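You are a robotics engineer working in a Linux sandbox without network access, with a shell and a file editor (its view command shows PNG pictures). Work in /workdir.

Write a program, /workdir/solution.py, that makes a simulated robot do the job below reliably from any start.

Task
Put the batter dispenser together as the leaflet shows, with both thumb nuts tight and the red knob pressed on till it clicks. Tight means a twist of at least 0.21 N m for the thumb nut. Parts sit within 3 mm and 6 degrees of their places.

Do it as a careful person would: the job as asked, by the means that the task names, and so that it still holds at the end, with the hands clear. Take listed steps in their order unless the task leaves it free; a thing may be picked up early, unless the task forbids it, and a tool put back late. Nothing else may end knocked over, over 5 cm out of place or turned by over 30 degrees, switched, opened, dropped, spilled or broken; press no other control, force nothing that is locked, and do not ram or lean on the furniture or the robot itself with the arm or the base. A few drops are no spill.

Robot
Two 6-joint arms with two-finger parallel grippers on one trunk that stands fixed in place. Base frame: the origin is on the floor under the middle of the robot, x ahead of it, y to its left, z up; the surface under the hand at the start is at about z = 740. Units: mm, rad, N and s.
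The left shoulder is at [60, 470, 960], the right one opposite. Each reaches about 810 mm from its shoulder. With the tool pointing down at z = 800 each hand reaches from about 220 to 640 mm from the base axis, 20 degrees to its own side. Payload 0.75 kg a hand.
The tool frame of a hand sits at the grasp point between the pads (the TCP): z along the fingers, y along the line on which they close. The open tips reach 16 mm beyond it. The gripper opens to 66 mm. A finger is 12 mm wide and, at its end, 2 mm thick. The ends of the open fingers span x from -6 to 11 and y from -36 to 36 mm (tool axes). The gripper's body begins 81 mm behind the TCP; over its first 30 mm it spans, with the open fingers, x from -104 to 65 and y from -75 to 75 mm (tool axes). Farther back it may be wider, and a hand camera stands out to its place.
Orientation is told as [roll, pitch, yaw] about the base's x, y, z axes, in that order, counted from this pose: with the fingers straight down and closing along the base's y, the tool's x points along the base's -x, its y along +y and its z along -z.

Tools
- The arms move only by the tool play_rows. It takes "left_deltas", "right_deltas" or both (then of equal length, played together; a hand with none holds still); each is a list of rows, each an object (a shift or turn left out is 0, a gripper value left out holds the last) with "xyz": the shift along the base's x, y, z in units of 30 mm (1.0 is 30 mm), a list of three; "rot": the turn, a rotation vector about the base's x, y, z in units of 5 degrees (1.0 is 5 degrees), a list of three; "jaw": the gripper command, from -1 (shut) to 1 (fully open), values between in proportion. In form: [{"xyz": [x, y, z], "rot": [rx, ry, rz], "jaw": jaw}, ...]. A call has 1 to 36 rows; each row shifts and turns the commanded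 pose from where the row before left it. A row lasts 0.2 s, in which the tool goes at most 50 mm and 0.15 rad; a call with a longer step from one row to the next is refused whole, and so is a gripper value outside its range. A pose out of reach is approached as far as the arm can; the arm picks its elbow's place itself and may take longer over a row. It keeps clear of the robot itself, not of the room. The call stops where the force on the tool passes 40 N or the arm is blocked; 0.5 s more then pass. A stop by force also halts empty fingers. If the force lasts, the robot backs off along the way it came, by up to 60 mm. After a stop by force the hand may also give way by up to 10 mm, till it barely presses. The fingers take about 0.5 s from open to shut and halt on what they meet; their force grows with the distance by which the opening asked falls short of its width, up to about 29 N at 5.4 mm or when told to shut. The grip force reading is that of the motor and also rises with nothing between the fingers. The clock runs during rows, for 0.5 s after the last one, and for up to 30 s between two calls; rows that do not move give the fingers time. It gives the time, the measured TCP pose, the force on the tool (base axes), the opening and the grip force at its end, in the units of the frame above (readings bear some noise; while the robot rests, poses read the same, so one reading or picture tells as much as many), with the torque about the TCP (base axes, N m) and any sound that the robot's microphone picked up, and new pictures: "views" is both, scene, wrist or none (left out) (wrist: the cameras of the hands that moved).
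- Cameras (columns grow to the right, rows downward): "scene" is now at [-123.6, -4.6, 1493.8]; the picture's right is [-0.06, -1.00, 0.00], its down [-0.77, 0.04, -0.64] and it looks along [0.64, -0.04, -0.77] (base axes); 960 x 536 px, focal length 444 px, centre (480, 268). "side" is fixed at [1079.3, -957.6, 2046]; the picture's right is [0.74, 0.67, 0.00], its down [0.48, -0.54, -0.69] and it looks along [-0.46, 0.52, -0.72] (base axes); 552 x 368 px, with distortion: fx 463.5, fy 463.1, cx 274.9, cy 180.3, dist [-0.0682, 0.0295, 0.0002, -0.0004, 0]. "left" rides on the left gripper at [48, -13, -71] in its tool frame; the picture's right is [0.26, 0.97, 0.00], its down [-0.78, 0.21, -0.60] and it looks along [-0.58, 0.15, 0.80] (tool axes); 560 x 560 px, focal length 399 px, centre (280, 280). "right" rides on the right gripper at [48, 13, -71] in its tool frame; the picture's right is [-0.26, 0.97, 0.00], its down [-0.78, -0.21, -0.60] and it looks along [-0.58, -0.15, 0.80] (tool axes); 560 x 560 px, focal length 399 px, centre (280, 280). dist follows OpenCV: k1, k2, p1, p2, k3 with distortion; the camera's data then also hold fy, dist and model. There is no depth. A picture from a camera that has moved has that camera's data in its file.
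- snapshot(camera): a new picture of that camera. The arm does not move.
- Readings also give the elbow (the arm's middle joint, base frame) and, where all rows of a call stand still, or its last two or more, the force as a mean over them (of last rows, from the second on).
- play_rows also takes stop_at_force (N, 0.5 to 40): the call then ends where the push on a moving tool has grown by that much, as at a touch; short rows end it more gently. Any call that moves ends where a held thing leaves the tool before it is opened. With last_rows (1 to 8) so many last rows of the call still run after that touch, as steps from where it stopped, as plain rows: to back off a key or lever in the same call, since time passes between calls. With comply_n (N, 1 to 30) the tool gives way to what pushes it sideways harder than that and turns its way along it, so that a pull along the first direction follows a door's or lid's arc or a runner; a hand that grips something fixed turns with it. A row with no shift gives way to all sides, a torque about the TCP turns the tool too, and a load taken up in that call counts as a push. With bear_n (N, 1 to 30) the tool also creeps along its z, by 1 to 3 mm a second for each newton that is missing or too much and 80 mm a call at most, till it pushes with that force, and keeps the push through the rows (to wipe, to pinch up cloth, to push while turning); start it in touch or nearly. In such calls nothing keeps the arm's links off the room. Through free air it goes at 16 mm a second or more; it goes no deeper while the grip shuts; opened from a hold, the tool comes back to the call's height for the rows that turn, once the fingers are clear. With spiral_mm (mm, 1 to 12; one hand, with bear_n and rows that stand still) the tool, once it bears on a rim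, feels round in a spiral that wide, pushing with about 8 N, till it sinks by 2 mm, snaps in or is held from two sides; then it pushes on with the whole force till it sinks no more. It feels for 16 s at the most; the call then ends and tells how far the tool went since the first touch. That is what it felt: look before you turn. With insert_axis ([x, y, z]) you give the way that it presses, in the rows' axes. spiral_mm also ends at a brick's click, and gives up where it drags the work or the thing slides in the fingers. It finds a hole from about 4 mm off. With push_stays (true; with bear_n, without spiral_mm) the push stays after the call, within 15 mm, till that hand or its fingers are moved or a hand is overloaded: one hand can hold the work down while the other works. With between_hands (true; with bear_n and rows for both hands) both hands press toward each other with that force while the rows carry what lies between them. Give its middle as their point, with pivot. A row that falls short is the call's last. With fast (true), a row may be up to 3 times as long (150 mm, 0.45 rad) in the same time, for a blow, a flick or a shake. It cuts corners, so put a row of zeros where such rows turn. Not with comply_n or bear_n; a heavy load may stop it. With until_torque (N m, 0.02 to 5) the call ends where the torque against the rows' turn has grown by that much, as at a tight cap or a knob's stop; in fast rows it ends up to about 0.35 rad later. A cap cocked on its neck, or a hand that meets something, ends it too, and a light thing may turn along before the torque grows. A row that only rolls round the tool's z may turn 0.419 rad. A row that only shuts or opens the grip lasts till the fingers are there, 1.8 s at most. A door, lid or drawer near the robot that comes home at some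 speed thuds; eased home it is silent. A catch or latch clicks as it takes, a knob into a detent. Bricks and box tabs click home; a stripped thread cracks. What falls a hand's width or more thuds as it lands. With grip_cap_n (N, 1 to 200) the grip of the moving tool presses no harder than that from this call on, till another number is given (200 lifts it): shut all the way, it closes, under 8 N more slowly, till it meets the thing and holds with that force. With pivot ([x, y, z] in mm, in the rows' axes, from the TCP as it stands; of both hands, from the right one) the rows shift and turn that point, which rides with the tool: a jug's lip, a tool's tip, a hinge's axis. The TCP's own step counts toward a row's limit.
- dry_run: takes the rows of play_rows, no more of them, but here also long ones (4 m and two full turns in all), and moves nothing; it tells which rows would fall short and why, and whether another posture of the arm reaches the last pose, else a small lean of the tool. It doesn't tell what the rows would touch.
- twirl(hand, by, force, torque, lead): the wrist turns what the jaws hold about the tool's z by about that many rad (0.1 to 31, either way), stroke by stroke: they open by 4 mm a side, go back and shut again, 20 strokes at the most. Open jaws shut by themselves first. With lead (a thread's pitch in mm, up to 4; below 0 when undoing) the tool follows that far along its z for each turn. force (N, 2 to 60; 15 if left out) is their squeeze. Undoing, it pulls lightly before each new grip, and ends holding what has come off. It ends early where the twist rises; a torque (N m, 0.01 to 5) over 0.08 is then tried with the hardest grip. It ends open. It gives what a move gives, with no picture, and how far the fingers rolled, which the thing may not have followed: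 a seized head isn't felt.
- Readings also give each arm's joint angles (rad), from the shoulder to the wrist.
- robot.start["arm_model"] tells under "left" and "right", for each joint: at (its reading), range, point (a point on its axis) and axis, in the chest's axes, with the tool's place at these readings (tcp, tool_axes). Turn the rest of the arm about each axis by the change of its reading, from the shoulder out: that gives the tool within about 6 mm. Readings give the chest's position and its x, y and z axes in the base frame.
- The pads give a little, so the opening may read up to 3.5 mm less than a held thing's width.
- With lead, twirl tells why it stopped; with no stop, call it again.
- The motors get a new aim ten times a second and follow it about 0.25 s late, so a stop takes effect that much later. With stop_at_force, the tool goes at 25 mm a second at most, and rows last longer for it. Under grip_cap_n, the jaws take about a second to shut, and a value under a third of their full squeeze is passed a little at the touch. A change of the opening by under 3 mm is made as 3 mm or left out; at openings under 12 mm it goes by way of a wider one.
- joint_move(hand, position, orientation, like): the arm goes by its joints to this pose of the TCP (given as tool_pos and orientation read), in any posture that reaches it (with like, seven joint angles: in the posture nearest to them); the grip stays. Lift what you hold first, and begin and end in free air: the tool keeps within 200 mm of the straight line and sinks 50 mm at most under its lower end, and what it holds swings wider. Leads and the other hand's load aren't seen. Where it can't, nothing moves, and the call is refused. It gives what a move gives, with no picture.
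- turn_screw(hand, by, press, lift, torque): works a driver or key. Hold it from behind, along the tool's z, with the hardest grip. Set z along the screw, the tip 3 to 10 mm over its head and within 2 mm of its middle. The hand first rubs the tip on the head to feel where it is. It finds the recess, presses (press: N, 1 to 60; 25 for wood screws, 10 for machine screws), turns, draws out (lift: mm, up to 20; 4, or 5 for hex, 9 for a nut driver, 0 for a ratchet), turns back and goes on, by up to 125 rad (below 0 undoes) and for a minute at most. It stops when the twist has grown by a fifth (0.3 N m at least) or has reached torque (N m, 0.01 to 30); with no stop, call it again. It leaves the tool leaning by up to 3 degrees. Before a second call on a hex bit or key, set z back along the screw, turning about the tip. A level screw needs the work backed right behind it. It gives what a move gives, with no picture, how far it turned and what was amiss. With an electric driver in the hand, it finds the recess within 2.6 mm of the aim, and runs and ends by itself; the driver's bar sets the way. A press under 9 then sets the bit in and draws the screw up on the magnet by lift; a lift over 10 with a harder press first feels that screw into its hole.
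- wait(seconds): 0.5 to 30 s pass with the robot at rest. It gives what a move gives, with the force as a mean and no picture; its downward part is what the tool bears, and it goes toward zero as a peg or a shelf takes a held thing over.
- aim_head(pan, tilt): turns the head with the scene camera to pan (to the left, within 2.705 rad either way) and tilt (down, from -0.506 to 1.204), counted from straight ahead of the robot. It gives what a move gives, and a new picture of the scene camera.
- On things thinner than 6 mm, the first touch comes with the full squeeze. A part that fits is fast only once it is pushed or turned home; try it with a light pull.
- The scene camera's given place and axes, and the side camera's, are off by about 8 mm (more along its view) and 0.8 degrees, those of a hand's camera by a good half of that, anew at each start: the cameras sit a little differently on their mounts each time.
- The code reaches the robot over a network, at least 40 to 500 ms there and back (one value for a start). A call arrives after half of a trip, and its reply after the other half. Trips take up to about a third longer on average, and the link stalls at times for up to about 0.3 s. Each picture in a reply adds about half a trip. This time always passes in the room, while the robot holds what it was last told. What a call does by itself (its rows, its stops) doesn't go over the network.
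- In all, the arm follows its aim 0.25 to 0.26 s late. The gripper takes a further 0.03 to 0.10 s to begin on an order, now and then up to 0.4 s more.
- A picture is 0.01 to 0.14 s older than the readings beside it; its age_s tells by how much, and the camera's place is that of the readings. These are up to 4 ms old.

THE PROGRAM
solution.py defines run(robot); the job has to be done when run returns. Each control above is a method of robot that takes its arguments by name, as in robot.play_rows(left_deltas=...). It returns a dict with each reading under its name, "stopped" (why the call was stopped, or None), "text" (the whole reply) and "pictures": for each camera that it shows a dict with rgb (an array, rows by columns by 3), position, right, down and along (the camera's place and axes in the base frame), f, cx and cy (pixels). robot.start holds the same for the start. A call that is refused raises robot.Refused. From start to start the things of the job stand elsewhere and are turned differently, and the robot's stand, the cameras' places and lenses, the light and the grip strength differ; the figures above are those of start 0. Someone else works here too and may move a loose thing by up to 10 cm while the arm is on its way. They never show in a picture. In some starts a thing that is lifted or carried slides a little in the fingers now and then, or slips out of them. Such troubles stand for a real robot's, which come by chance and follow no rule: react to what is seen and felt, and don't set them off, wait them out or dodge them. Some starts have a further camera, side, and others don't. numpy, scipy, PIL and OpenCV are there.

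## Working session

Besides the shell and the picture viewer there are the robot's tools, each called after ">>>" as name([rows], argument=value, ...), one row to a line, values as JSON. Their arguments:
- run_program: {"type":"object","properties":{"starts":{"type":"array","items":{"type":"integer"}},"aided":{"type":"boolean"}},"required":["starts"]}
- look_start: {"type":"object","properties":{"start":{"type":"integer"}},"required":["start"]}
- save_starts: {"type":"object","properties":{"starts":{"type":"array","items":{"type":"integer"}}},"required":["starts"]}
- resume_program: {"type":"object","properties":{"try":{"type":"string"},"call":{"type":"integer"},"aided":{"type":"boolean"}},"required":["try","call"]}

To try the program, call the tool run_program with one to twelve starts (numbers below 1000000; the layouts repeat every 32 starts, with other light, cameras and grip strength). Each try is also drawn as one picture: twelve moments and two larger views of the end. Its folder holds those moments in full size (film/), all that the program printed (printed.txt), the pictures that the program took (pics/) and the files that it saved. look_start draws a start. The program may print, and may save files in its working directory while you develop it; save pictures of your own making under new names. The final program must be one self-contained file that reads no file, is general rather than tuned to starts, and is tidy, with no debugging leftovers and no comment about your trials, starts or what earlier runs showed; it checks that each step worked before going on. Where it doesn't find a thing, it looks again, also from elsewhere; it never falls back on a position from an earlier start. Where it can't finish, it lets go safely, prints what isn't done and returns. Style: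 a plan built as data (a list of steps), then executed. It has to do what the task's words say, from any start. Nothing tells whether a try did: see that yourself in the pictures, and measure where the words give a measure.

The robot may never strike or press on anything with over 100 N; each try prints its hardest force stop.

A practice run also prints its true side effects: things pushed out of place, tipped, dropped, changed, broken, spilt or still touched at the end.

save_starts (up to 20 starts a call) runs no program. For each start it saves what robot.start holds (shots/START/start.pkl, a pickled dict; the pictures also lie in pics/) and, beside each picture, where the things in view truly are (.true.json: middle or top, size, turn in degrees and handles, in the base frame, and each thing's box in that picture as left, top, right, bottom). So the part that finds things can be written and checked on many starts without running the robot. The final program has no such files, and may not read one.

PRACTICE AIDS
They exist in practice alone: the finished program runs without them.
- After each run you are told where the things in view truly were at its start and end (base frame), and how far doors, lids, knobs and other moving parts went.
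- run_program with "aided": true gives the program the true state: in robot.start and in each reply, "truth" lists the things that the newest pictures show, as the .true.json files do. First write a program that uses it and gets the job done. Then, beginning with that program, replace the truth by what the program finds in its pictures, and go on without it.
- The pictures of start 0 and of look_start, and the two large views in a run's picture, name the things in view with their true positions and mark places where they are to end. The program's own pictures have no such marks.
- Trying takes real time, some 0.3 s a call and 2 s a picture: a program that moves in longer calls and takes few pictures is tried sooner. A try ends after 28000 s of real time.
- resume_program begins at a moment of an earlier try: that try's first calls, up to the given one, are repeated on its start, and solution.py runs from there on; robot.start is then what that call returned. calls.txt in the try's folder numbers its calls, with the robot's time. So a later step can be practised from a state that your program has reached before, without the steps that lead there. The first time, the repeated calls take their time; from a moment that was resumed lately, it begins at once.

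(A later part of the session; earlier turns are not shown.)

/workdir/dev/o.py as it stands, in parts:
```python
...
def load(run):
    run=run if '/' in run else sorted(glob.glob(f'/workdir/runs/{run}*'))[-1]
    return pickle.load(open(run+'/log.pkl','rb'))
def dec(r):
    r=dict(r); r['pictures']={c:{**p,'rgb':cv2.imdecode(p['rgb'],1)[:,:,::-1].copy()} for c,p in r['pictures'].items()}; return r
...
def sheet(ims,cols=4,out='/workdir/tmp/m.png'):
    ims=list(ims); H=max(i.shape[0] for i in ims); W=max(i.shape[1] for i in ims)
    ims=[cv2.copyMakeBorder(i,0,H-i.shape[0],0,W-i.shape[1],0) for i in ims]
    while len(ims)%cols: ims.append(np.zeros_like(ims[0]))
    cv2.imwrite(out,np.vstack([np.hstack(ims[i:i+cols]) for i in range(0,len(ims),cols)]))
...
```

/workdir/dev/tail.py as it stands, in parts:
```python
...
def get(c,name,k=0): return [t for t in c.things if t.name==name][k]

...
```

```bash
cd /workdir; cat dev/tail.py dev/o.py dev/e27.py mk.sh tmp/ov.py; grep -v ^truly runs/028_start1/printed.txt | cut -c1-220 | head -150
```

```text
import pickle, time, traceback
np.set_printoptions(suppress=True,precision=2,linewidth=200)
ERR={1:[[-0.25,-0.25,-0.22,-1.41,-3.58,2.99,-2.85,-1.36,2.45,0.02,0.31,0.08],[-0.41,-0.34,0.22,-0.98,-0.75,1.71,-3.5,0.86,-0.87,0.33,0.41,0.01]]}
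class Logged:
    def __init__(s,robot):
        s.robot=robot; s.Refused=robot.Refused; s.start=dict(robot.start); s.log=[]
        s.start.setdefault('arm_model',pickle.load(open('/workdir/tmp/arm_model.pkl','rb'))); s.keep(s.start,'start',{})
        if not all(h in s.start.get('pictures',{}) for h in HANDS):
            s.start['pictures']={h:s.snapshot(camera=h)['pictures'][h] for h in HANDS}
    def keep(s,r,name,kw):
        d={k:v for k,v in {**(s.log[-1] if name=='snapshot' else {}),**r}.items() if k!='pictures'}; d['control']=name; d['kw']=kw
        d['pictures']={c:{k:(cv2.imencode('.png',v[:,:,::-1])[1] if k=='rgb' else v) for k,v in p.items()} for c,p in (r.get('pictures') or {}).items()}
        s.log.append(d)
    def __getattr__(s,name):
        def call(**kw):
            r=getattr(s.robot,name)(**kw); s.keep(r,name,kw); return r
        return call
def show(T): return np.r_[T[:3,3],yaw_of(T),tilt_of(T)]
def run(robot):
    global LOG
    LOG=Logged(robot)
    try: experiment(LOG)
    except Exception: print(traceback.format_exc()[-1500:])
    finally: pickle.dump(LOG.log,open('log.pkl','wb')); print('calls',len(LOG.log)-1,'cpu',round(time.process_time()))
def note(*w): print(f'[{len(LOG.log)-1+BASECALL}]',*[np.round(x,2) if isinstance(x,(float,np.floating)) else x for x in w])
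BASECALL=0
NAMES={'dispenser base':'base','batter funnel':'funnel','bridge bar':'bar','drip catcher':'cup','square post':'post','valve rod':'rod','coil spring':'spring','portion ring':'ring','thumb nut':'nut','lift knob':'knob'}
def checkpoint(c,name):
    n=len(LOG.log)-1+BASECALL
    st=dict(call=n,arms=[{k:getattr(a,k) for k in('error','stand','lag','doubt','aim')} for a in c.arms],
        things=[{**{k:v for k,v in vars(t).items() if k not in('kind','shape','views')},'shape':{k:v for k,v in vars(t.shape).items()},'arm':t.arm and t.arm.name} for t in c.things],more={k:v for k,v in vars(c).items() if isinstance(v,(np.ndarray,float,int,str))})
    pickle.dump(st,open(f'cp_{name}.pkl','wb')); print('CHECKPOINT',name,n)
def restore(c,path):
    global BASECALL
    st=pickle.load(open(path,'rb')); BASECALL=st['call']; c.things=[]; vars(c).update(st['more'])
    for a,d in zip(c.arms,st['arms']): vars(a).update(d)
    for d in st['things']:
        t=Thing(d['name']); vars(t).update(d); t.shape=Shape(); vars(t.shape).update(d['shape']); t.arm={a.name:a for a in c.arms}.get(t.arm); c.things.append(t)
def tell(c,*names,cam='scene'):
    for t in LOG.snapshot(camera=cam).get('truth',[]):
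        if any(n in t['name'] for n in names): print('   TRUE',t['name'],t['centre'],t['yaw'],t['tilt'],t['foot_top_z'])
def seeded(robot):
    c=Builder(robot)
    for a,(e,s) in zip(c.arms,pickle.load(open('/workdir/tmp/cal1.pkl','rb'))): a.error,a.stand=e,s
    for t in robot.start['truth']:
        if t['name'] in NAMES:
            th=Thing(NAMES[t['name']]); th.pose=frame(t['centre'],spin(t['yaw']))@frame(-th.shape.middle); c.things.append(th)
    return c
def get(c,name,k=0): return [t for t in c.things if t.name==name][k]

def overlay(c,name,at,r=45,views=None):
    ims=[]
    for v in views or c.last:
        if at is not None and np.ndim(at)==2: ats=at
        if 'ats' in locals(): at=min(ats,key=lambda p:norm(v.project(p)-[280,170]))
        im=(255*(v.rgb[:,:,::-1]/255.)**.75).astype(np.uint8); n=500
        if r is None: M=np.array([[-560/n,0,559.5],[0,-560/n,559.5]])
        else:
            u=v.project(at); s=r*v.f/norm(v.eye-at); up=v.project(at+[0,0,5])-u; a=np.arctan2(up[0],-up[1]); co,sn=np.cos(a),np.sin(a); k=2*s/n
            M=np.array([[co*k,-sn*k,0],[sn*k,co*k,0]]); M[:,2]=u-M[:,:2]@[n/2,n/2]
        im=cv2.warpAffine(im,M,(n,n),flags=cv2.INTER_CUBIC|cv2.WARP_INVERSE_MAP); Mi=cv2.invertAffineTransform(M)
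        for t in c.things:
            if t.pose is None: continue
            for u in Sight(v,Guess(t.shape,t.pose,[1]*6,arm=t.arm),t.shape.length/3,c.scenery([t])).pixels(t.pose)[0]: cv2.circle(im,tuple(np.round((Mi@[*u,1])*16).clip(-1e6,1e6).astype(int)),9,(0,255,0) if t.arm else (255,0,255),-1,cv2.LINE_AA,4)
        ims.append(im)
    cv2.imwrite(f'o_{name}.png',np.hstack(ims))

TN={v:k for k,v in NAMES.items()}
import os; os.environ['OMP_NUM_THREADS']='1'; os.environ['OPENBLAS_NUM_THREADS']='1'
import glob,pickle,time,sys
for f in sorted(glob.glob('/workdir/src/*.py')): exec(compile(open(f).read(),f,'exec'))
np.set_printoptions(suppress=True,precision=2,linewidth=200)
AM=pickle.load(open('/workdir/tmp/arm_model.pkl','rb'))
def load(run):
    run=run if '/' in run else sorted(glob.glob(f'/workdir/runs/{run}*'))[-1]
    return pickle.load(open(run+'/log.pkl','rb'))
def dec(r):
    r=dict(r); r['pictures']={c:{**p,'rgb':cv2.imdecode(p['rgb'],1)[:,:,::-1].copy()} for c,p in r['pictures'].items()}; return r
class Dummy:
    def __init__(s,r): s.start={'arm_model':AM,**r}
ERR={1:[[-0.25,-0.25,-0.22,-1.41,-3.58,2.99,-2.85,-1.36,2.45,0.02,0.31,0.08],[-0.41,-0.34,0.22,-0.98,-0.75,1.71,-3.5,0.86,-0.87,0.33,0.41,0.01]],
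22:[[0.01,0.14,0.52,0.58,0.23,0.33,-2.53,2.28,2.49,-0.25,0.16,-0.01],[0.65,0.17,0.35,-0.91,-0.72,-1.2,-1.38,-2.24,-0.13,0.35,-0.09,-0.01]]}
def views_of(L,arms,pick=lambda i,r:i>0):
    out=[]
    for i,r in enumerate(L):
        for a in arms:
            if a.name in r.get('pictures',{}) and pick(i,r):
                v=View(dec(r),a); v.n=i; out.append(v)
    return out
def draw(v,items,held=(),at=None,r=None,n=400,count=200,gamma=.75,edges=False,holder=None,others=()):
    im=(255*(v.rgb[:,:,::-1]/255.)**gamma).astype(np.uint8)
    if edges:
        v.edge_distance(np.zeros((1,2)),np.ones((1,2))); im[v.distances.min(0)==0]=(0,255,0)
    if at is None: M=np.array([[-560/n,0,559.5],[0,-560/n,559.5]])
    else:
        at=np.array(at,float); u=v.project(at); s=r*v.f/norm(v.eye-at); up=v.project(at+[0,0,5])-u; a=np.arctan2(up[0],-up[1]); c,sn=np.cos(a),np.sin(a); k=2*s/n
        M=np.array([[c*k,-sn*k,0],[sn*k,c*k,0]]); M[:,2]=u-M[:,:2]@[n/2,n/2]
    im=cv2.warpAffine(im,M,(n,n),flags=cv2.INTER_CUBIC|cv2.WARP_INVERSE_MAP); Mi=cv2.invertAffineTransform(M)
    for its,h,col in((items,False,(255,0,255)),(held,True,(0,255,0))):
        for sh,T in its:
            for u in Sight(v,Guess(sh,T,[1]*6,arm=(holder or v.arm) if h else None),count,others).pixels(T)[0]: cv2.circle(im,tuple(np.round((Mi@[*u,1])*16).astype(int)),9,col,-1,cv2.LINE_AA,4)
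    cv2.putText(im,f"{getattr(v,'n','')}{v.arm.name[0]}",(3,14),0,.5,(0,255,0),1)
    return im
def sheet(ims,cols=4,out='/workdir/tmp/m.png'):
    ims=list(ims); H=max(i.shape[0] for i in ims); W=max(i.shape[1] for i in ims)
    ims=[cv2.copyMakeBorder(i,0,H-i.shape[0],0,W-i.shape[1],0) for i in ims]
    while len(ims)%cols: ims.append(np.zeros_like(ims[0]))
    cv2.imwrite(out,np.vstack([np.hstack(ims[i:i+cols]) for i in range(0,len(ims),cols)]))
def near(views,p,n,m=20): p=np.array(p,float); return sorted([v for v in views if v.shows(v.project(p[None]),m)[0]],key=lambda v:norm(v.eye-p))[:n]
def show(T): return np.r_[T[:3,3],yaw_of(T),tilt_of(T)]
def experiment(robot):
    c=seeded(robot); L,R=c.arms; base=get(c,'base')
    c.park(R); vs=[]
    for T in(frame([330,60,900],pointing(-50,20)),frame([360,-20,900],pointing(-10,15)),frame([330,250,880],pointing(-90,10))):
        c.travel(L,T); vs.append(L.look())
    c.refit(base,vs[:2],[2]); cup=get(c,'cup'); c.refit(cup,vs[2:],[4]); cup.views=vs[2:]
    def refind(th):
        ts=[t for t in LOG.snapshot(camera='scene')['truth'] if t['name']==TN[th.name]]
        t=min(ts,key=lambda t:norm(t['centre']-th.last_seen)); th.pose=frame(t['centre'],spin(t['yaw']))@frame(-th.shape.middle); note('refound',t)
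    c.locate=lambda th: th.pose is None and refind(th)
    for name,seat in SEATS.items():
        for attempt in range(2):
            try: th=c.mount(seat); break
            except Trouble as e:
                note('TROUBLE',e)
                if attempt: raise
        overlay(c,name,carry(base.pose,[seat.at])+[0,0,seat.gates[-1].height],40); tell(c,TN[seat.part],'rod')
        checkpoint(c,name)
        if seat.part=='nut': c.tighten(seat); tell(c,'nut','base'); checkpoint(c,name+'t')
    arm=c.last_arm; knob=get(c,'knob'); rod=get(c,'rod')
    cl=c.clutter(without=[knob]); top=carry(rod.pose,ROD_TIP)+[0,0,19]
    ch=[(co,a,T) for a in c.arms for T,co in zip(*(lambda T:(T,c.strain(a,T,0,cl,10,20)))(frame(top)@holds([0],ROUND,[0,10,20,30],short=8)))]
    co,arm,T=min(ch,key=lambda x:x[0]); note('press',arm.name,co,np.degrees(np.arccos(-T[2,2])))
    c.park(arm.other); c.travel(arm,raised(T,15),0); arm.settle(raised(T,8),1); checkpoint(c,'press')
    for d in range(0,45,5):
        arm.slide(raised(T,-d),2,pressing=True); r=c.bench.reply; note(d,gap(arm.tool,T),arm.reading('force'),r['stopped'],[l for l in r['text'].split('\n') if 'sound' in l or 'click' in l],[k for k in r if 'sound' in k]); tell(c,'knob','base')
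        if r['stopped'] or 'click' in r['text']: break
    arm.slide(raised(T,20),4)
cat src/*.py dev/tail.py $1 > solution.py
import sys,glob,cv2,numpy as np
d=sorted(glob.glob(f'/workdir/runs/{sys.argv[1]}*'))[-1]
ims=[cv2.imread(f'{d}/o_{n}.png') for n in sys.argv[2:]]
W=max(i.shape[1] for i in ims); ims=[cv2.copyMakeBorder(i,0,0,0,W-i.shape[1],0) for i in ims]
if len(ims)%2: ims.append(0*ims[0])
cv2.imwrite('/workdir/tmp/m.png',np.vstack([np.hstack(ims[i:i+2]) for i in range(0,len(ims),2)]))
[7] refit base 2 [ 0.06  0.58 -0.83 -0.03  0.03  0.42] [0.19 0.13 0.26 0.12 0.13 0.13] 0.85 676
[7] refit cup 4 [  1.15   1.06  -0.08 -11.26   0.08   0.  ] [0.28 1.01 3.48 0.94 2.47 9.81] 0.83 80
[7] carry cup left 3.09 [ 0.89 -0.51 24.89] 20.0
[10] refit cup 1 [-0.39 -0.86 -1.35 -0.02 -0.3   0.06] [0.1  0.21 0.37 0.33 0.64 2.45] 0.88 277
[13] gripped cup 51.2 [-0.5   0.05  0.83  0.02  0.12  0.16]
[15] refit cup 1.7 [-0.11  1.1  -0.26  0.09  0.21 -0.06] [0.16 0.11 0.29 0.63 0.28 1.44] 0.82 216
[20] refit base 1 [ 0.57  0.22  0.81  0.02  0.06 -0.07] [0.17 0.2  0.19 0.12 0.13 0.16] 0.6 333
[20] refit cup 1.0 [ 1.34 -0.1  -0.91 -0.49 -2.09  0.14] [0.15 0.15 0.24 0.52 0.34 0.87] 0.41 408
[20] refit cup 4 [ 2.73 -0.32 -3.51  2.56  2.39 -1.12] [0.16 0.15 0.19 1.43 0.38 3.33] 0.53 395
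[20]   lined base [-0.32  0.3  -0.53  0.03  0.03  0.15] [0.17 0.18 0.28 0.13 0.14 0.19]
[20]   lined cup [-0.23 -0.09  0.43 -0.2  -0.08  0.03] [0.14 0.12 0.23 0.45 0.28 0.83]
[22] refit base 1 [-0.7   0.09 -0.67  0.02  0.01 -0.03] [0.17 0.17 0.26 0.13 0.14 0.23] 0.77 93
[22] refit cup 1.0 [-0.24 -0.06  1.51 -0.76 -1.61  0.26] [0.15 0.13 0.25 0.51 0.32 0.84] 0.67 218
[22]   lined base [ 0.01 -0.02 -0.08  0.01  0.   -0.01] [0.14 0.14 0.25 0.13 0.14 0.24]
[22]   lined cup [-0.36  0.08  0.46 -0.65 -0.35  0.28] [0.09 0.09 0.18 0.43 0.23 0.84]
[24] refit base 1 [-0.38 -0.19  0.18  0.    0.02  0.01] [0.15 0.18 0.25 0.13 0.14 0.21] 0.79 102
[24] refit cup 1.0 [-0.11 -0.18  0.   -0.38 -0.42  0.08] [0.14 0.13 0.24 0.52 0.25 0.85] 0.77 218
[24]   lined base [ 0.34  0.04 -0.21  0.    0.01 -0.  ] [0.14 0.15 0.26 0.13 0.14 0.24]
[24]   lined cup [-0.09 -0.27  0.23 -0.49 -0.18  0.09] [0.1  0.08 0.19 0.39 0.19 0.85]
[28] hover [-0.4   0.23  2.5   0.1   0.15 -0.11]
[29] peck [ 0.31  0.08 -3.39  0.04 -0.15  0.03] [-1.1  1.3  1.4]
[33] refit base 1 [ 0.07 -0.1  -0.13  0.01  0.01 -0.04] [0.16 0.16 0.23 0.13 0.14 0.19] 0.68 290
[33] refit cup 1.7 [ 0.68 -0.07 -0.59 -0.23  0.04  0.06] [0.1  0.11 0.19 0.59 0.22 1.44] 0.68 400
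[33]   lined base [-0.26 -0.    0.14  0.02  0.    0.08] [0.12 0.14 0.2  0.13 0.13 0.19]
[33]   lined cup [ 0.01 -0.03  0.03 -0.01  0.03 -0.01] [0.08 0.08 0.15 0.37 0.16 0.84]
[33] seated [ 0.8  -0.07 -0.24 -0.09 -0.43 -0.05]
[38] refit base 1 [-0.02 -0.13  0.24  0.02  0.03 -0.08] [0.14 0.17 0.21 0.12 0.13 0.14] 0.74 392
[38] refit cup 1.0 [ 0.69 -0.51 -0.12  0.17 -0.22 -0.  ] [0.12 0.12 0.19 0.37 0.35 2.5 ] 0.78 525
[38]   lined base [-0.03 -0.29 -0.05  0.02 -0.01  0.07] [0.14 0.15 0.24 0.13 0.14 0.17]
[38]   lined cup [ 0.03 -0.1  -0.14 -0.11 -0.01 -0.  ] [0.11 0.11 0.18 0.25 0.26 2.5 ]
[38] left [ 0.82 -0.16 -0.45  0.02 -0.25  0.  ]
   TRUE drip catcher [424.0, -21.0, 767.0] -28.0 0 [754.0, 780.0]
   TRUE valve rod [435.0, -270.0, 815.0] -90.0 0 [748.0, 882.0]
CHECKPOINT cup 39
[39] carry post right 1.59 [ -0.    -0.54 123.93] 30.0
[42] refit post 1 [0.68 0.27 0.15 0.07 0.69 0.57] [1.15 0.19 0.73 0.25 1.39 1.07] 0.73 221
[45] gripped post 11.0 [ 0.08  0.22  0.67  0.11  0.06 -0.06]
[47] refit post 1.7 [ 0.43 -0.31 -0.53 -0.04 -0.89 -0.16] [0.86 0.23 0.96 0.49 1.59 0.83] 0.73 122
[52] refit base 1 [ 1.54 -0.76  1.07 -0.02  0.02  0.02] [0.27 0.69 0.33 0.13 0.14 0.19] 0.81 226
[52] refit post 1.0 [-0.39  0.49 -0.3  -0.21 -1.    0.32] [0.35 0.15 0.45 0.32 0.48 0.55] 0.82 387
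[52]   lined base [-0.26  0.12 -0.29 -0.05  0.    0.05] [0.55 0.8  0.57 0.14 0.14 0.26]
[52]   lined post [-0.25  0.21 -0.4   0.17  0.46 -0.01] [0.68 0.2  0.64 0.33 0.61 0.56]
[56] refit base 1 [ 0.32 -0.52  0.58 -0.01  0.01 -0.02] [0.31 0.76 0.37 0.13 0.14 0.21] 0.78 230
[56] refit post 1.0 [-0.16  0.07  0.    0.21  0.38 -0.04] [0.39 0.12 0.42 0.33 0.46 0.55] 0.84 383
[56]   lined base [-0.17  0.06 -0.18 -0.03  0.    0.04] [0.58 0.85 0.59 0.14 0.14 0.27]
[56]   lined post [-0.1   0.04 -0.26  0.02  0.16 -0.  ] [0.71 0.19 0.67 0.36 0.64 0.59]
[59] hover [-0.28 -0.03  2.6   0.09  0.09 -0.01]
[60] peck [ 2.39  3.29  1.14  0.71 -0.52 -0.13] [-3.3 -3.1  0.8]
[63] refit base 1 [ 0.12 -0.2   0.21 -0.02  0.01 -0.04] [0.31 0.76 0.37 0.13 0.14 0.21] 0.79 230
[63] refit post 1.0 [ 0.1  -0.09  0.16 -0.37  1.2   0.09] [0.37 0.11 0.39 0.33 0.44 0.53] 0.88 379
[63]   lined base [-0.15  0.1  -0.15 -0.03  0.    0.03] [0.57 0.85 0.59 0.14 0.14 0.27]
[63]   lined post [-0.04 -0.01 -0.21 -0.08  0.09 -0.05] [0.69 0.18 0.65 0.35 0.61 0.57]
[68] hover [ 0.07  0.57  2.15  0.06 -0.04  0.02]
[69] peck [ 0.05  3.64  0.64  0.76 -0.24  0.12] [-4.6 -4.5 -1.5]
[72] refit base 1 [ 0.34 -0.09  0.17 -0.02  0.01 -0.05] [0.3  0.76 0.37 0.13 0.14 0.2 ] 0.78 233
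[72] refit post 1.0 [-0.09  0.04  0.27  0.06  0.79 -0.15] [0.41 0.14 0.45 0.35 0.53 0.54] 0.85 376
[72]   lined base [-0.27  0.14 -0.24 -0.03  0.    0.04] [0.59 0.85 0.59 0.14 0.14 0.27]
[72]   lined post [-0.2   0.09 -0.35  0.03  0.45 -0.03] [0.72 0.2  0.69 0.37 0.66 0.57]
[77] hover [-0.43 -1.37  2.37 -0.19  0.14 -0.25]
[78] peck [ 1.79  2.45  0.98  0.53 -0.3  -0.31] [-7.6 -8.3  0.2]
[81] refit base 1 [ 0.26 -0.11  0.14 -0.01  0.01 -0.05] [0.3  0.76 0.37 0.13 0.14 0.2 ] 0.79 226
[81] refit post 1.0 [-0.38 -0.3   0.61  0.13 -0.08 -0.1 ] [0.38 0.12 0.41 0.34 0.47 0.53] 0.85 379
[81]   lined base [-0.22  0.05 -0.11 -0.02 -0.    0.04] [0.57 0.85 0.59 0.14 0.14 0.27]
[81]   lined post [-0.01  0.01 -0.16 -0.05  0.24  0.  ] [0.7  0.19 0.66 0.37 0.63 0.56]
[83] hover [ 0.69 -0.14  2.78 -0.03 -0.12 -0.17]
[84] peck [ 0.25  0.82  0.77  0.2  -0.2   0.07] [-7.7 -9.9 -0.9]
[87] refit base 1 [ 0.2  -0.15  0.16  0.    0.01 -0.05] [0.31 0.76 0.37 0.13 0.14 0.2 ] 0.78 226
[87] refit post 1.0 [ 0.18  0.04  0.25 -0.22  0.72  0.07] [0.4  0.13 0.42 0.36 0.52 0.53] 0.88 376
[87]   lined base [-0.17  0.08 -0.12 -0.02  0.    0.03] [0.57 0.85 0.59 0.14 0.14 0.27]
[87]   lined post [-0.05  0.05 -0.15  0.01  0.19 -0.04] [0.71 0.19 0.67 0.38 0.65 0.56]
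[91] hover [ 0.39 -0.58  2.51 -0.13 -0.01 -0.28]
[92] peck [ 1.46  2.41  0.91  0.62 -0.29 -0.08] [-7.5 -8.  -0.6]
[95] refit base 1 [ 0.28 -0.19  0.21  0.    0.01 -0.04] [0.31 0.76 0.37 0.13 0.14 0.2 ] 0.81 224
[95] refit post 1.0 [-0.17  0.02 -0.04  0.07  0.08 -0.07] [0.4  0.14 0.43 0.36 0.53 0.53] 0.88 375
[95]   lined base [-0.23  0.07 -0.14 -0.02  0.    0.04] [0.57 0.85 0.59 0.14 0.14 0.27]
[95]   lined post [-0.04  0.07 -0.24  0.02  0.27 -0.02] [0.7  0.19 0.67 0.38 0.65 0.56]
[100] hover [ 0.73  0.05  3.5   0.06 -0.12 -0.14]
[101] peck [ 1.43  2.69  1.01  0.69 -0.22 -0.33] [8.1 8.1 6.6]
[104] refit base 1 [ 0.32 -0.17  0.18  0.01  0.   -0.05] [0.3  0.76 0.37 0.13 0.14 0.2 ] 0.79 224
[104] refit post 1.0 [ 0.06 -0.2   0.08 -0.33  1.18  0.27] [0.38 0.12 0.41 0.37 0.49 0.52] 0.83 374
[104]   lined base [-0.24  0.13 -0.2  -0.02  0.    0.04] [0.57 0.85 0.59 0.14 0.14 0.27]
[104]   lined post [-0.12  0.01 -0.32  0.01  0.31  0.06] [0.7  0.19 0.66 0.4  0.64 0.56]
[107] hover [-0.5  -0.76  3.95 -0.13  0.22  0.11]
[108] peck [ 0.98  1.89  1.36  0.47 -0.17  0.12] [-7.5 -8.4 -0.9]
[111] refit base 1 [ 0.23 -0.2   0.2   0.01  0.   -0.04] [0.3  0.76 0.37 0.13 0.14 0.2 ] 0.79 225
[111] refit post 1.0 [-0.1   0.15 -0.26  0.   -0.34 -0.14] [0.4  0.13 0.46 0.37 0.5  0.52] 0.85 370
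[111]   lined base [-0.12  0.02 -0.05 -0.01 -0.    0.04] [0.58 0.85 0.59 0.14 0.14 0.27]
[111]   lined post [ 0.04  0.06 -0.09  0.01  0.11 -0.03] [0.7  0.19 0.67 0.39 0.67 0.55]
[115] hover [-0.08 -0.54  3.13 -0.11  0.1   0.02]
[116] peck [ 1.76  4.05  1.46  0.83 -0.27 -0.25] [2.5 2.3 2.2]
[119] refit base 1 [ 0.12 -0.1   0.09  0.   -0.   -0.03] [0.3  0.76 0.37 0.13 0.14 0.2 ] 0.79 232
[119] refit post 1.0 [ 0.18 -0.06  0.61  0.09 -0.05 -0.02] [0.38 0.13 0.42 0.37 0.52 0.53] 0.85 372
[119]   lined base [-0.3   0.11 -0.17 -0.02 -0.    0.04] [0.58 0.85 0.59 0.14 0.14 0.27]
[119]   lined post [-0.13  0.07 -0.28  0.04  0.45  0.02] [0.71 0.2  0.68 0.4  0.66 0.56]
[122] hover [0.42 0.48 2.42 0.07 0.02 0.07]
[123] peck [ 1.71  3.27  1.23  0.82 -0.03 -0.38] [10.6 10.9  5.5]
[126] refit base 1 [ 0.28 -0.12  0.14  0.01  0.   -0.05] [0.3  0.76 0.37 0.13 0.14 0.2 ] 0.8 224
[126] refit post 1.0 [-0.06  0.12  0.15 -0.11  0.22  0.09] [0.38 0.14 0.42 0.38 0.53 0.53] 0.87 364
[126]   lined base [-0.09  0.03 -0.05 -0.01 -0.    0.03] [0.58 0.85 0.59 0.14 0.14 0.27]
[126]   lined post [-0.03  0.04 -0.03  0.02  0.18 -0.02] [0.69 0.2  0.67 0.4  0.67 0.56]
[131] hover [-0.46 -0.76  2.7  -0.21  0.17 -0.39]
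[132] peck [ 2.2   2.76  1.01  0.6  -0.1  -0.5 ] [-2.9 -2.7  1.3]
[133] TROUBLE the post does not go in
[136] refit base 1 [ 0.09 -0.05  0.02  0.01 -0.   -0.04] [0.3  0.75 0.37 0.13 0.14 0.2 ] 0.79 236
[136] refit post 1.0 [-0.28 -0.3   0.33  0.24  0.08 -0.13] [0.4  0.14 0.44 0.39 0.56 0.52] 0.83 367
[136]   lined base [-0.3   0.09 -0.17 -0.02 -0.    0.04] [0.59 0.85 0.59 0.14 0.14 0.27]
[136]   lined post [-0.06  0.04 -0.3  -0.    0.28  0.02] [0.72 0.2  0.68 0.42 0.69 0.57]
[138] hover [0.2  0.16 3.68 0.05 0.04 0.14]
[139] peck [ 3.27  4.02  1.23  0.88 -0.33 -0.48] [11.  10.   4.3]
[142] refit base 1 [ 0.29 -0.1   0.14  0.01 -0.   -0.05] [0.3  0.75 0.37 0.13 0.14 0.2 ] 0.79 239
[142] refit post 1.0 [ 0.55  0.03  0.06 -0.04  0.68  0.  ] [0.39 0.14 0.43 0.4  0.54 0.52] 0.83 365
[142]   lined base [-0.17  0.11 -0.13 -0.02 -0.    0.02] [0.59 0.85 0.59 0.14 0.14 0.27]
[142]   lined post [-0.07  0.04 -0.2   0.05  0.19  0.02] [0.72 0.2  0.69 0.43 0.68 0.56]
[146] hover [-0.56 -0.04  2.   -0.14  0.15 -0.18]
[147] peck [ 0.59  2.75  1.    0.66  0.02 -0.18] [6.4 6.5 3.6]
[150] refit base 1 [ 0.18 -0.12  0.15  0.01 -0.   -0.03] [0.3  0.76 0.37 0.13 0.14 0.2 ] 0.79 224
[150] refit post 1.0 [-0.18 -0.05  0.23 -0.2   0.68  0.11] [0.39 0.14 0.42 0.4  0.54 0.51] 0.84 364
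[150]   lined base [-0.33  0.14 -0.23 -0.02 -0.    0.04] [0.58 0.85 0.59 0.14 0.14 0.27]
[150]   lined post [-0.23  0.08 -0.41  0.04  0.46 -0.  ] [0.72 0.2  0.69 0.43 0.69 0.54]
[154] hover [ 0.51  0.14  2.86  0.03 -0.03 -0.06]
[155] peck [-1.15  1.35 -2.55  0.2  -0.02  0.13] [1.2 0.8 1.1]
[156] peck [-2.11  0.38 -9.25 -0.1   0.19  0.03] [-4.4 -4.9 -1.2]
[159] refit base 1 [ 0.39 -0.14  0.23  0.02  0.   -0.04] [0.31 0.76 0.38 0.13 0.14 0.21] 0.78 217
[159] refit post 1.7 [ 0.02 -0.16  0.75  0.1  -1.09 -0.2 ] [0.46 0.15 0.4  0.47 0.7  0.65] 0.85 330
[159]   lined base [-0.07  0.03 -0.   -0.01  0.    0.03] [0.58 0.85 0.6  0.14 0.15 0.27]
[159]   lined post [ 0.06  0.01 -0.03 -0.06  0.09 -0.04] [0.66 0.17 0.65 0.37 0.72 0.5 ]
[159] seated [-1.11  3.67  0.99  1.17  0.06  0.06]
[164] refit base 1 [-0.72  0.73 -1.25  0.03  0.02 -0.11] [0.26 0.44 0.33 0.13 0.14 0.19] 0.83 216
[164] refit post 1.0 [-1.54  1.24 -0.49  0.47 -0.21 -0.51] [0.11 0.19 0.17 0.25 0.15 0.74] 0.84 418
[164]   lined base [-0.02  0.11 -0.02  0.01  0.01  0.01] [0.63 0.74 0.54 0.14 0.14 0.25]
[164]   lined post [-0.01  0.08  0.14  0.01  0.    0.04] [0.12 0.77 0.49 0.4  0.18 0.77]
[164] left [-0.66  1.16  0.86  0.43 -0.24 -0.38]
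   TRUE square post [420.0, 58.0, 836.0] 3.0 0 [754.0, 917.0]
   TRUE square post [530.0, -270.0, 829.0] -90.0 0 [748.0, 911.0]
   TRUE valve rod [435.0, -270.0, 815.0] -90.0 0 [748.0, 882.0]
CHECKPOINT post0 165
[165] carry post right 0.47 [  0.   4. 103.] 0.0
[169] refit post 1 [-0.54  0.01  0.12 -0.08 -0.05 -0.13] [0.41 0.16 0.72 0.18 0.46 0.9 ] 0.76 284
[172] gripped post 11.0 [ 0.05  0.41  2.01 -0.04 -0.01  0.05]
[174] refit post 1.7 [-1.53  0.15 -0.27 -0.02  0.72  0.17] [0.67 0.32 1.04 0.28 0.53 1.17] 0.61 141
[175] TROUBLE the right arm was stopped on its way
[181] refit base 1 [ 0.07  0.41 -0.49  0.02 -0.05 -0.09] [0.28 0.17 0.25 0.14 0.14 0.25] 0.78 258
[181] refit post 1.0 [-0.15  0.02 -0.16  1.45  4.74 -0.06] [0.47 0.22 0.57 0.21 0.33 0.8 ] 0.4 348
[181] refit post 4 [-1.96  0.36 -0.26  7.54 -6.59  0.04] [0.59 0.25 0.89 0.2  0.56 1.39] 0.65 260
[181]   lined base [-0.05 -0.24  0.19  0.   -0.03 -0.07] [0.31 0.2  0.51 0.14 0.14 0.23]
[181]   lined post [ 0.21 -0.02 -0.04  0.05  0.24  0.  ] [0.58 0.19 0.67 0.22 0.53 0.78]
[184] refit base 1 [-0.23  0.38 -0.09  0.01 -0.01 -0.01] [0.21 0.16 0.21 0.13 0.14 0.22] 0.76 297
[184] refit post 1.0 [-0.37  0.04  0.03  1.7   3.36  0.09] [0.63 0.22 0.71 0.22 0.6  0.82] 0.45 297
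[184] refit post 4 [-0.89  0.32  0.    4.99 -2.23  0.27] [0.85 0.43 1.47 0.54 0.88 1.39] 0.63 269
[184]   lined base [-0.01 -0.09 -0.    0.01 -0.02 -0.03] [0.24 0.22 0.49 0.14 0.14 0.21]
```

```bash
cd /workdir; grep -v ^truly runs/028_start1/printed.txt | cut -c1-200 | tail -32; sed -n 170,182p runs/028_start1/calls.txt | cut -c1-300; python3 - <<'E'
exec(open('dev/o.py').read())
L=load('028')
for i in (173,175,176,177): print(i,L[i]['control'],L[i].get('stopped'),L[i]['text'][:900]); print()
print(len(L[175]['kw']['right_deltas']))
E
```

```text
[184] refit base 1 [-0.23  0.38 -0.09  0.01 -0.01 -0.01] [0.21 0.16 0.21 0.13 0.14 0.22] 0.76 297
[184] refit post 1.0 [-0.37  0.04  0.03  1.7   3.36  0.09] [0.63 0.22 0.71 0.22 0.6  0.82] 0.45 297
[184] refit post 4 [-0.89  0.32  0.    4.99 -2.23  0.27] [0.85 0.43 1.47 0.54 0.88 1.39] 0.63 269
[184]   lined base [-0.01 -0.09 -0.    0.01 -0.02 -0.03] [0.24 0.22 0.49 0.14 0.14 0.21]
[184]   lined post [ 0.06  0.   -0.03  0.07  0.04 -0.04] [0.71 0.25 0.75 0.3  0.61 0.76]
[188] refit base 1 [ 0.15  0.26 -0.18  0.01 -0.02  0.02] [0.19 0.16 0.21 0.14 0.14 0.21] 0.79 281
[188] refit post 1.0 [-0.62  0.11  0.1   0.67  0.3   0.09] [0.5  0.2  0.71 0.26 0.5  0.75] 0.47 293
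[188] refit post 4 [ 0.09  0.44  0.83  3.49 -6.73  1.87] [0.44 0.42 1.32 0.37 0.43 1.02] 0.65 246
[188]   lined base [ 0.   -0.15  0.1  -0.   -0.01 -0.01] [0.24 0.23 0.51 0.14 0.14 0.21]
[188]   lined post [ 0.04 -0.01 -0.03  0.03  0.04  0.06] [0.52 0.24 0.67 0.31 0.54 0.7 ]
[193] hover [ 1.48  2.64  7.36  0.52 -0.31 -0.1 ]
[194] peck [ -3.68 -10.68 -24.11  -1.79   1.07   0.52] [-8.1 -5.1 -1.2]
[195] peck [ -1.26  -9.   -25.53  -1.36   0.5    0.33] [ 9.3  6.  -0.7]
[198] refit base 1 [-0.47  0.3   0.3   0.01 -0.03  0.03] [0.19 0.18 0.2  0.14 0.14 0.24] 0.74 215
[198] refit post 1.7 [ 1.   -0.12 -0.13  0.24  2.11  0.22] [0.79 0.44 1.42 0.81 1.39 1.36] 0.12 153
[198] refit post 4 [ 7.73 -1.55 -0.43 -2.   -8.88 -3.2 ] [0.56 0.44 0.5  0.62 0.94 1.73] 0.25 193
[198]   lined base [-0.04  0.1  -0.05  0.01 -0.02 -0.02] [0.22 0.3  0.49 0.14 0.14 0.21]
[198]   lined post [ 0.02  0.01  0.03 -0.02  0.2   0.01] [0.65 0.27 0.85 0.56 1.   0.83]
[198] seated [ -2.68  -9.68 -19.34  -1.24   0.69   0.72]
[199] TROUBLE the post did not reach its seat
Traceback (most recent call last):
  File "solution.py", line 1498, in run
    try: experiment(LOG)
         ~~~~~~~~~~^^^^^
  File "solution.py", line 1557, in experiment
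    try: th=c.mount(seat); break
            ~~~~~~~^^^^^^
  File "solution.py", line 1406, in mount
    raise Trouble(f"the {thing.name} did not reach its seat")
<run_path>.Trouble: the post did not reach its seat

calls 199 cpu 26
170 300.7 s play_rows
171 302.9 s play_rows
172 304.3 s play_rows
173 306.9 s play_rows
174 307.2 s snapshot
175 309.4 s play_rows
176 311.7 s play_rows
177 314.9 s play_rows
178 315.1 s snapshot
179 321.1 s play_rows
180 323.5 s play_rows
181 323.6 s snapshot
182 327.2 s play_rows
173 play_rows None time: 306.9
left_tool_pos: [277.5, 421.4, 1027.0]
left_orientation: [0.028, -0.115, -0.201]
left_force: [-0.4, 0.8, 0.4]
left_wrist_torque: [-0.04, 0.06, 0.0]
left_gripper_width: 66.0
left_finger_force: 0.1
left_joint angles: [0.25, -0.525, 0.0, 2.175, -0.033, 1.379, 0.054]
left_elbow: [-35.8, 494.1, 1248.8]
right_tool_pos: [532.3, -271.8, 881.5]
right_orientation: [0.012, 0.012, 0.017]
right_force: [1.9, 0.7, -1.9]
right_wrist_torque: [0.04, 0.12, 0.01]
right_gripper_width: 11.0
right_finger_force: 24.8
right_joint angles: [0.391, 0.637, 0.0, 1.22, 0.017, 1.293, 0.368]
right_elbow: [269.0, -384.0, 1166.1]
right joints allow a turn about the tool's z of: [2.618, -3.316]
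chest position: [0.1, -0.0, 960.1]
chest axes: [[1.0, 0.0, 0.0], [0.0, 1.0, 0.0], [0.0, 0.0, 1.0]]

175 play_rows stopped in row 6 (right hand): the arm was blocked; the commanded pose is now the measured one time: 309.4
left_tool_pos: [277.3, 421.5, 1026.9]
left_orientation: [0.028, -0.115, -0.201]
left_force: [-0.1, 0.2, 0.6]
left_wrist_torque: [-0.02, 0.03, -0.02]
left_gripper_width: 66.0
left_finger_force: 0.0
left_joint angles: [0.25, -0.525, 0.0, 2.176, -0.033, 1.379, 0.054]
left_elbow: [-35.8, 494.1, 1248.8]
right_tool_pos: [525.2, -261.3, 896.7]
right_orientation: [-0.061, 0.026, -0.065]
right_force: [11.3, 3.4, 9.0]
right_wrist_torque: [-0.24, 0.19, 0.17]
right_gripper_width: 11.5
right_finger_force: 24.9
right_joint angles: [0.436, 0.644, 0.0, 1.154, -0.04, 1.396, 0.508]
right_elbow: [267.0, -373.0, 1163.9]
right joints allow a turn about the tool's z of: [2.443, -3.491]
chest position: [-0.1, 0.1, 960.1]
chest axes: [[1.0, 0.0002, 0.0002], [-0.0002, 1.0, -0.0001], [-0.0002, 0.0001, 1.0]]
stops so far: 1
stopped in row 6 (right hand): the arm was blocked; the commanded pose is now t

176 play_rows None time: 311.7
left_tool_pos: [277.5, 421.4, 1026.9]
left_orientation: [0.028, -0.115, -0.201]
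left_force: [-0.1, -0.3, -0.8]
left_wrist_torque: [-0.03, -0.01, 0.03]
left_gripper_width: 66.0
left_finger_force: 0.1
left_joint angles: [0.25, -0.525, 0.0, 2.176, -0.033, 1.379, 0.054]
left_elbow: [-35.8, 494.1, 1248.8]
right_tool_pos: [528.8, -259.7, 941.5]
right_orientation: [-0.044, 0.018, -0.08]
right_force: [-1.3, 0.5, -4.6]
right_wrist_torque: [0.05, -0.2, 0.03]
right_gripper_width: 11.0
right_finger_force: 24.5
right_joint angles: [0.433, 0.62, 0.0, 1.045, -0.028, 1.513, 0.513]
right_elbow: [262.0, -377.1, 1169.9]
right joints allow a turn about the tool's z of: [2.443, -3.491]
chest position: [0.1, -0.0, 960.1]
chest axes: [[1.0, 0.0, 0.0], [0.0, 1.0, 0.0], [0.0, 0.0, 1.0]]
stops so far: 1

177 play_rows None time: 314.9
left_tool_pos: [277.5, 421.4, 1026.9]
left_orientation: [0.028, -0.113, -0.201]
left_force: [-0.6, -0.1, -0.7]
left_wrist_torque: [-0.04, 0.04, -0.01]
left_gripper_width: 66.0
left_finger_force: 0.0
left_joint angles: [0.25, -0.525, 0.0, 2.175, -0.033, 1.379, 0.054]
left_elbow: [-35.8, 494.1, 1248.8]
right_tool_pos: [431.0, -97.7, 901.3]
right_orientation: [0.016, -0.005, 0.063]
right_force: [6.0, 5.2, 6.8]
right_wrist_torque: [-0.22, -0.06, -0.01]
right_gripper_width: 11.5
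right_finger_force: 24.5
right_joint angles: [0.784, 0.651, 0.0, 1.127, 0.009, 1.351, 0.717]
right_elbow: [222.0, -308.1, 1163.0]
right joints allow a turn about the tool's z of: [2.269, -3.665]
chest position: [-0.0, -0.0, 960.1]
chest axes: [[1.0, 0.0, 0.0001], [0.0, 1.0, 0.0], [-0.0001, 0.0, 1.0]]
stops so far: 1

14
```

```bash
cd /workdir; cat > tmp/q1.py <<'E'
exec(open('dev/o.py').read())
L=load('028')
ims=[]
for i in (55,56,62,63,169,174,178,181):
    for c,p in dec(L[i])['pictures'].items():
        im=np.ascontiguousarray((255*(p['rgb'][::-1,::-1,::-1]/255.)**.75).astype(np.uint8)); im=cv2.resize(im,(420,420)); cv2.putText(im,f'{i}{c}',(3,14),0,.5,(0,255,0),1); ims.append(im)
sheet(ims)
E
python3 tmp/q1.py
```

```text
(no output)
```

View /workdir/tmp/m.png

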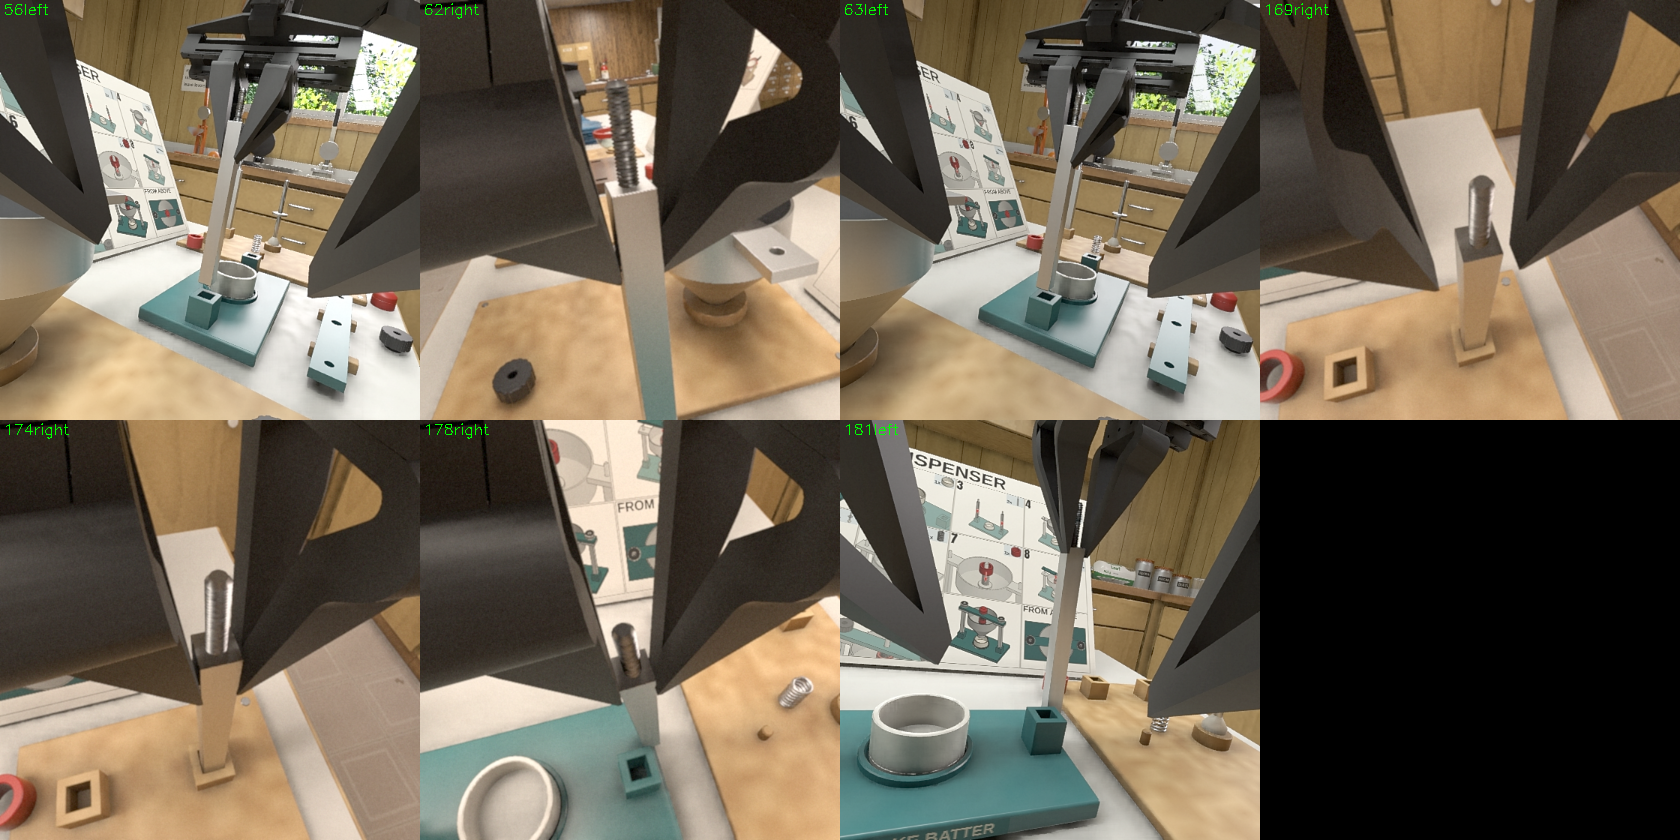

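```bash
cd /workdir; cat > tmp/q1.py <<'E'
exec(open('dev/o.py').read())
L=load('028')
for i in range(169,178):
    r=L[i]; print(i,r['control'],r['right_tool_pos'],r['right_orientation'],r['right_gripper_width'],r['right_force'])
for i in (173,175):
    print(i)
    for row in L[i]['kw']['right_deltas']: print(np.array(row['xyz'])*30,np.array(row['rot'])*5,row.get('jaw'))
print(L[175]['text'][-400:])
ims=[]
for i in (169,174):
    for c,p in dec(L[i])['pictures'].items():
        im=np.ascontiguousarray((255*(p['rgb'][::-1,::-1,::-1]/255.)**.75).astype(np.uint8))[170:540,150:450]; im=cv2.resize(im,None,fx=2,fy=2,interpolation=cv2.INTER_CUBIC); cv2.putText(im,f'{i}{c}',(3,14),0,.5,(0,255,0),1); ims.append(im)
sheet(ims,2)
E
python3 tmp/q1.py; grep ^truly runs/028_start1/printed.txt | cut -c1-600
```

```text
169 snapshot [531.5, -270.4, 888.4] [0.012, 0.024, 0.026] 26.0 [3.5, 2.1, -0.5]
170 play_rows [533.2, -271.6, 870.5] [0.014, 0.014, 0.018] 26.0 [3.6, 2.3, 1.1]
171 play_rows [532.9, -270.9, 851.6] [0.012, 0.016, 0.018] 26.0 [4.1, 1.8, 0.0]
172 play_rows [533.0, -271.0, 851.6] [0.011, 0.014, 0.018] 11.0 [3.9, 1.8, 1.2]
173 play_rows [532.3, -271.8, 881.5] [0.012, 0.012, 0.017] 11.0 [1.9, 0.7, -1.9]
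174 snapshot [532.3, -271.8, 881.5] [0.012, 0.012, 0.017] 11.0 [1.9, 0.7, -1.9]
175 play_rows [525.2, -261.3, 896.7] [-0.061, 0.026, -0.065] 11.5 [11.3, 3.4, 9.0]
176 play_rows [528.8, -259.7, 941.5] [-0.044, 0.018, -0.08] 11.0 [-1.3, 0.5, -4.6]
177 play_rows [431.0, -97.7, 901.3] [0.016, -0.005, 0.063] 11.5 [6.0, 5.2, 6.8]
173
[ 2.85  1.18 14.18] [ 0.54 -1.3   0.01] None
[-0.29 -0.1   6.  ] [0.   0.01 0.02] None
[-0.29 -0.1   5.99] [0.   0.01 0.02] None
[-0.32 -0.11  5.99] [0.   0.   0.02] None
[-0.28 -0.09  6.  ] [0.   0.   0.02] None
[-0.16 -0.06  3.  ] [0.   0.   0.01] None
[-0.09 -0.03  1.5 ] [0.   0.   0.01] None
[0. 0. 0.] [0. 0. 0.] None
[0. 0. 0.] [0. 0. 0.] None
[-1.44 -0.59 -7.63] [-0.34  0.82 -0.  ] None
175
[-4.27 11.85  2.32] [ 0.02 -0.02  0.05] None
[-11.09  26.49   6.93] [-0.19  0.03  0.49] None
[-13.    26.3    6.94] [-0.03  0.1   0.44] None
[-14.69  25.56   6.94] [0.   0.12 0.42] None
[-16.14  24.45   6.93] [-0.05  0.09  0.43] None
[-17.22  23.91  18.47] [ 0.79 -0.86  0.42] None
[-15.22  17.83   5.54] [-0.01  0.1   0.34] None
[-7.93  8.63  2.77] [-0.01  0.05  0.17] None
[-4.1   4.3   1.38] [0.01 0.04 0.08] None
[-2.04  2.1   0.69] [-0.    0.01  0.04] None
[-1.03  1.05  0.35] [-0.    0.01  0.02] None
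[0. 0. 0.] [0. 0. 0.] None
[0. 0. 0.] [0. 0. 0.] None
[ 0.18 -1.22 -7.74] [-0.58  0.66 -0.05] None
right_joint angles: [0.436, 0.644, 0.0, 1.154, -0.04, 1.396, 0.508]
right_elbow: [267.0, -373.0, 1163.9]
right joints allow a turn about the tool's z of: [2.443, -3.491]
chest position: [-0.1, 0.1, 960.1]
chest axes: [[1.0, 0.0002, 0.0002], [-0.0002, 1.0, -0.0001], [-0.0002, 0.0001, 1.0]]
stops so far: 1
stopped in row 6 (right hand): the arm was blocked; the commanded pose is now the measured one
```

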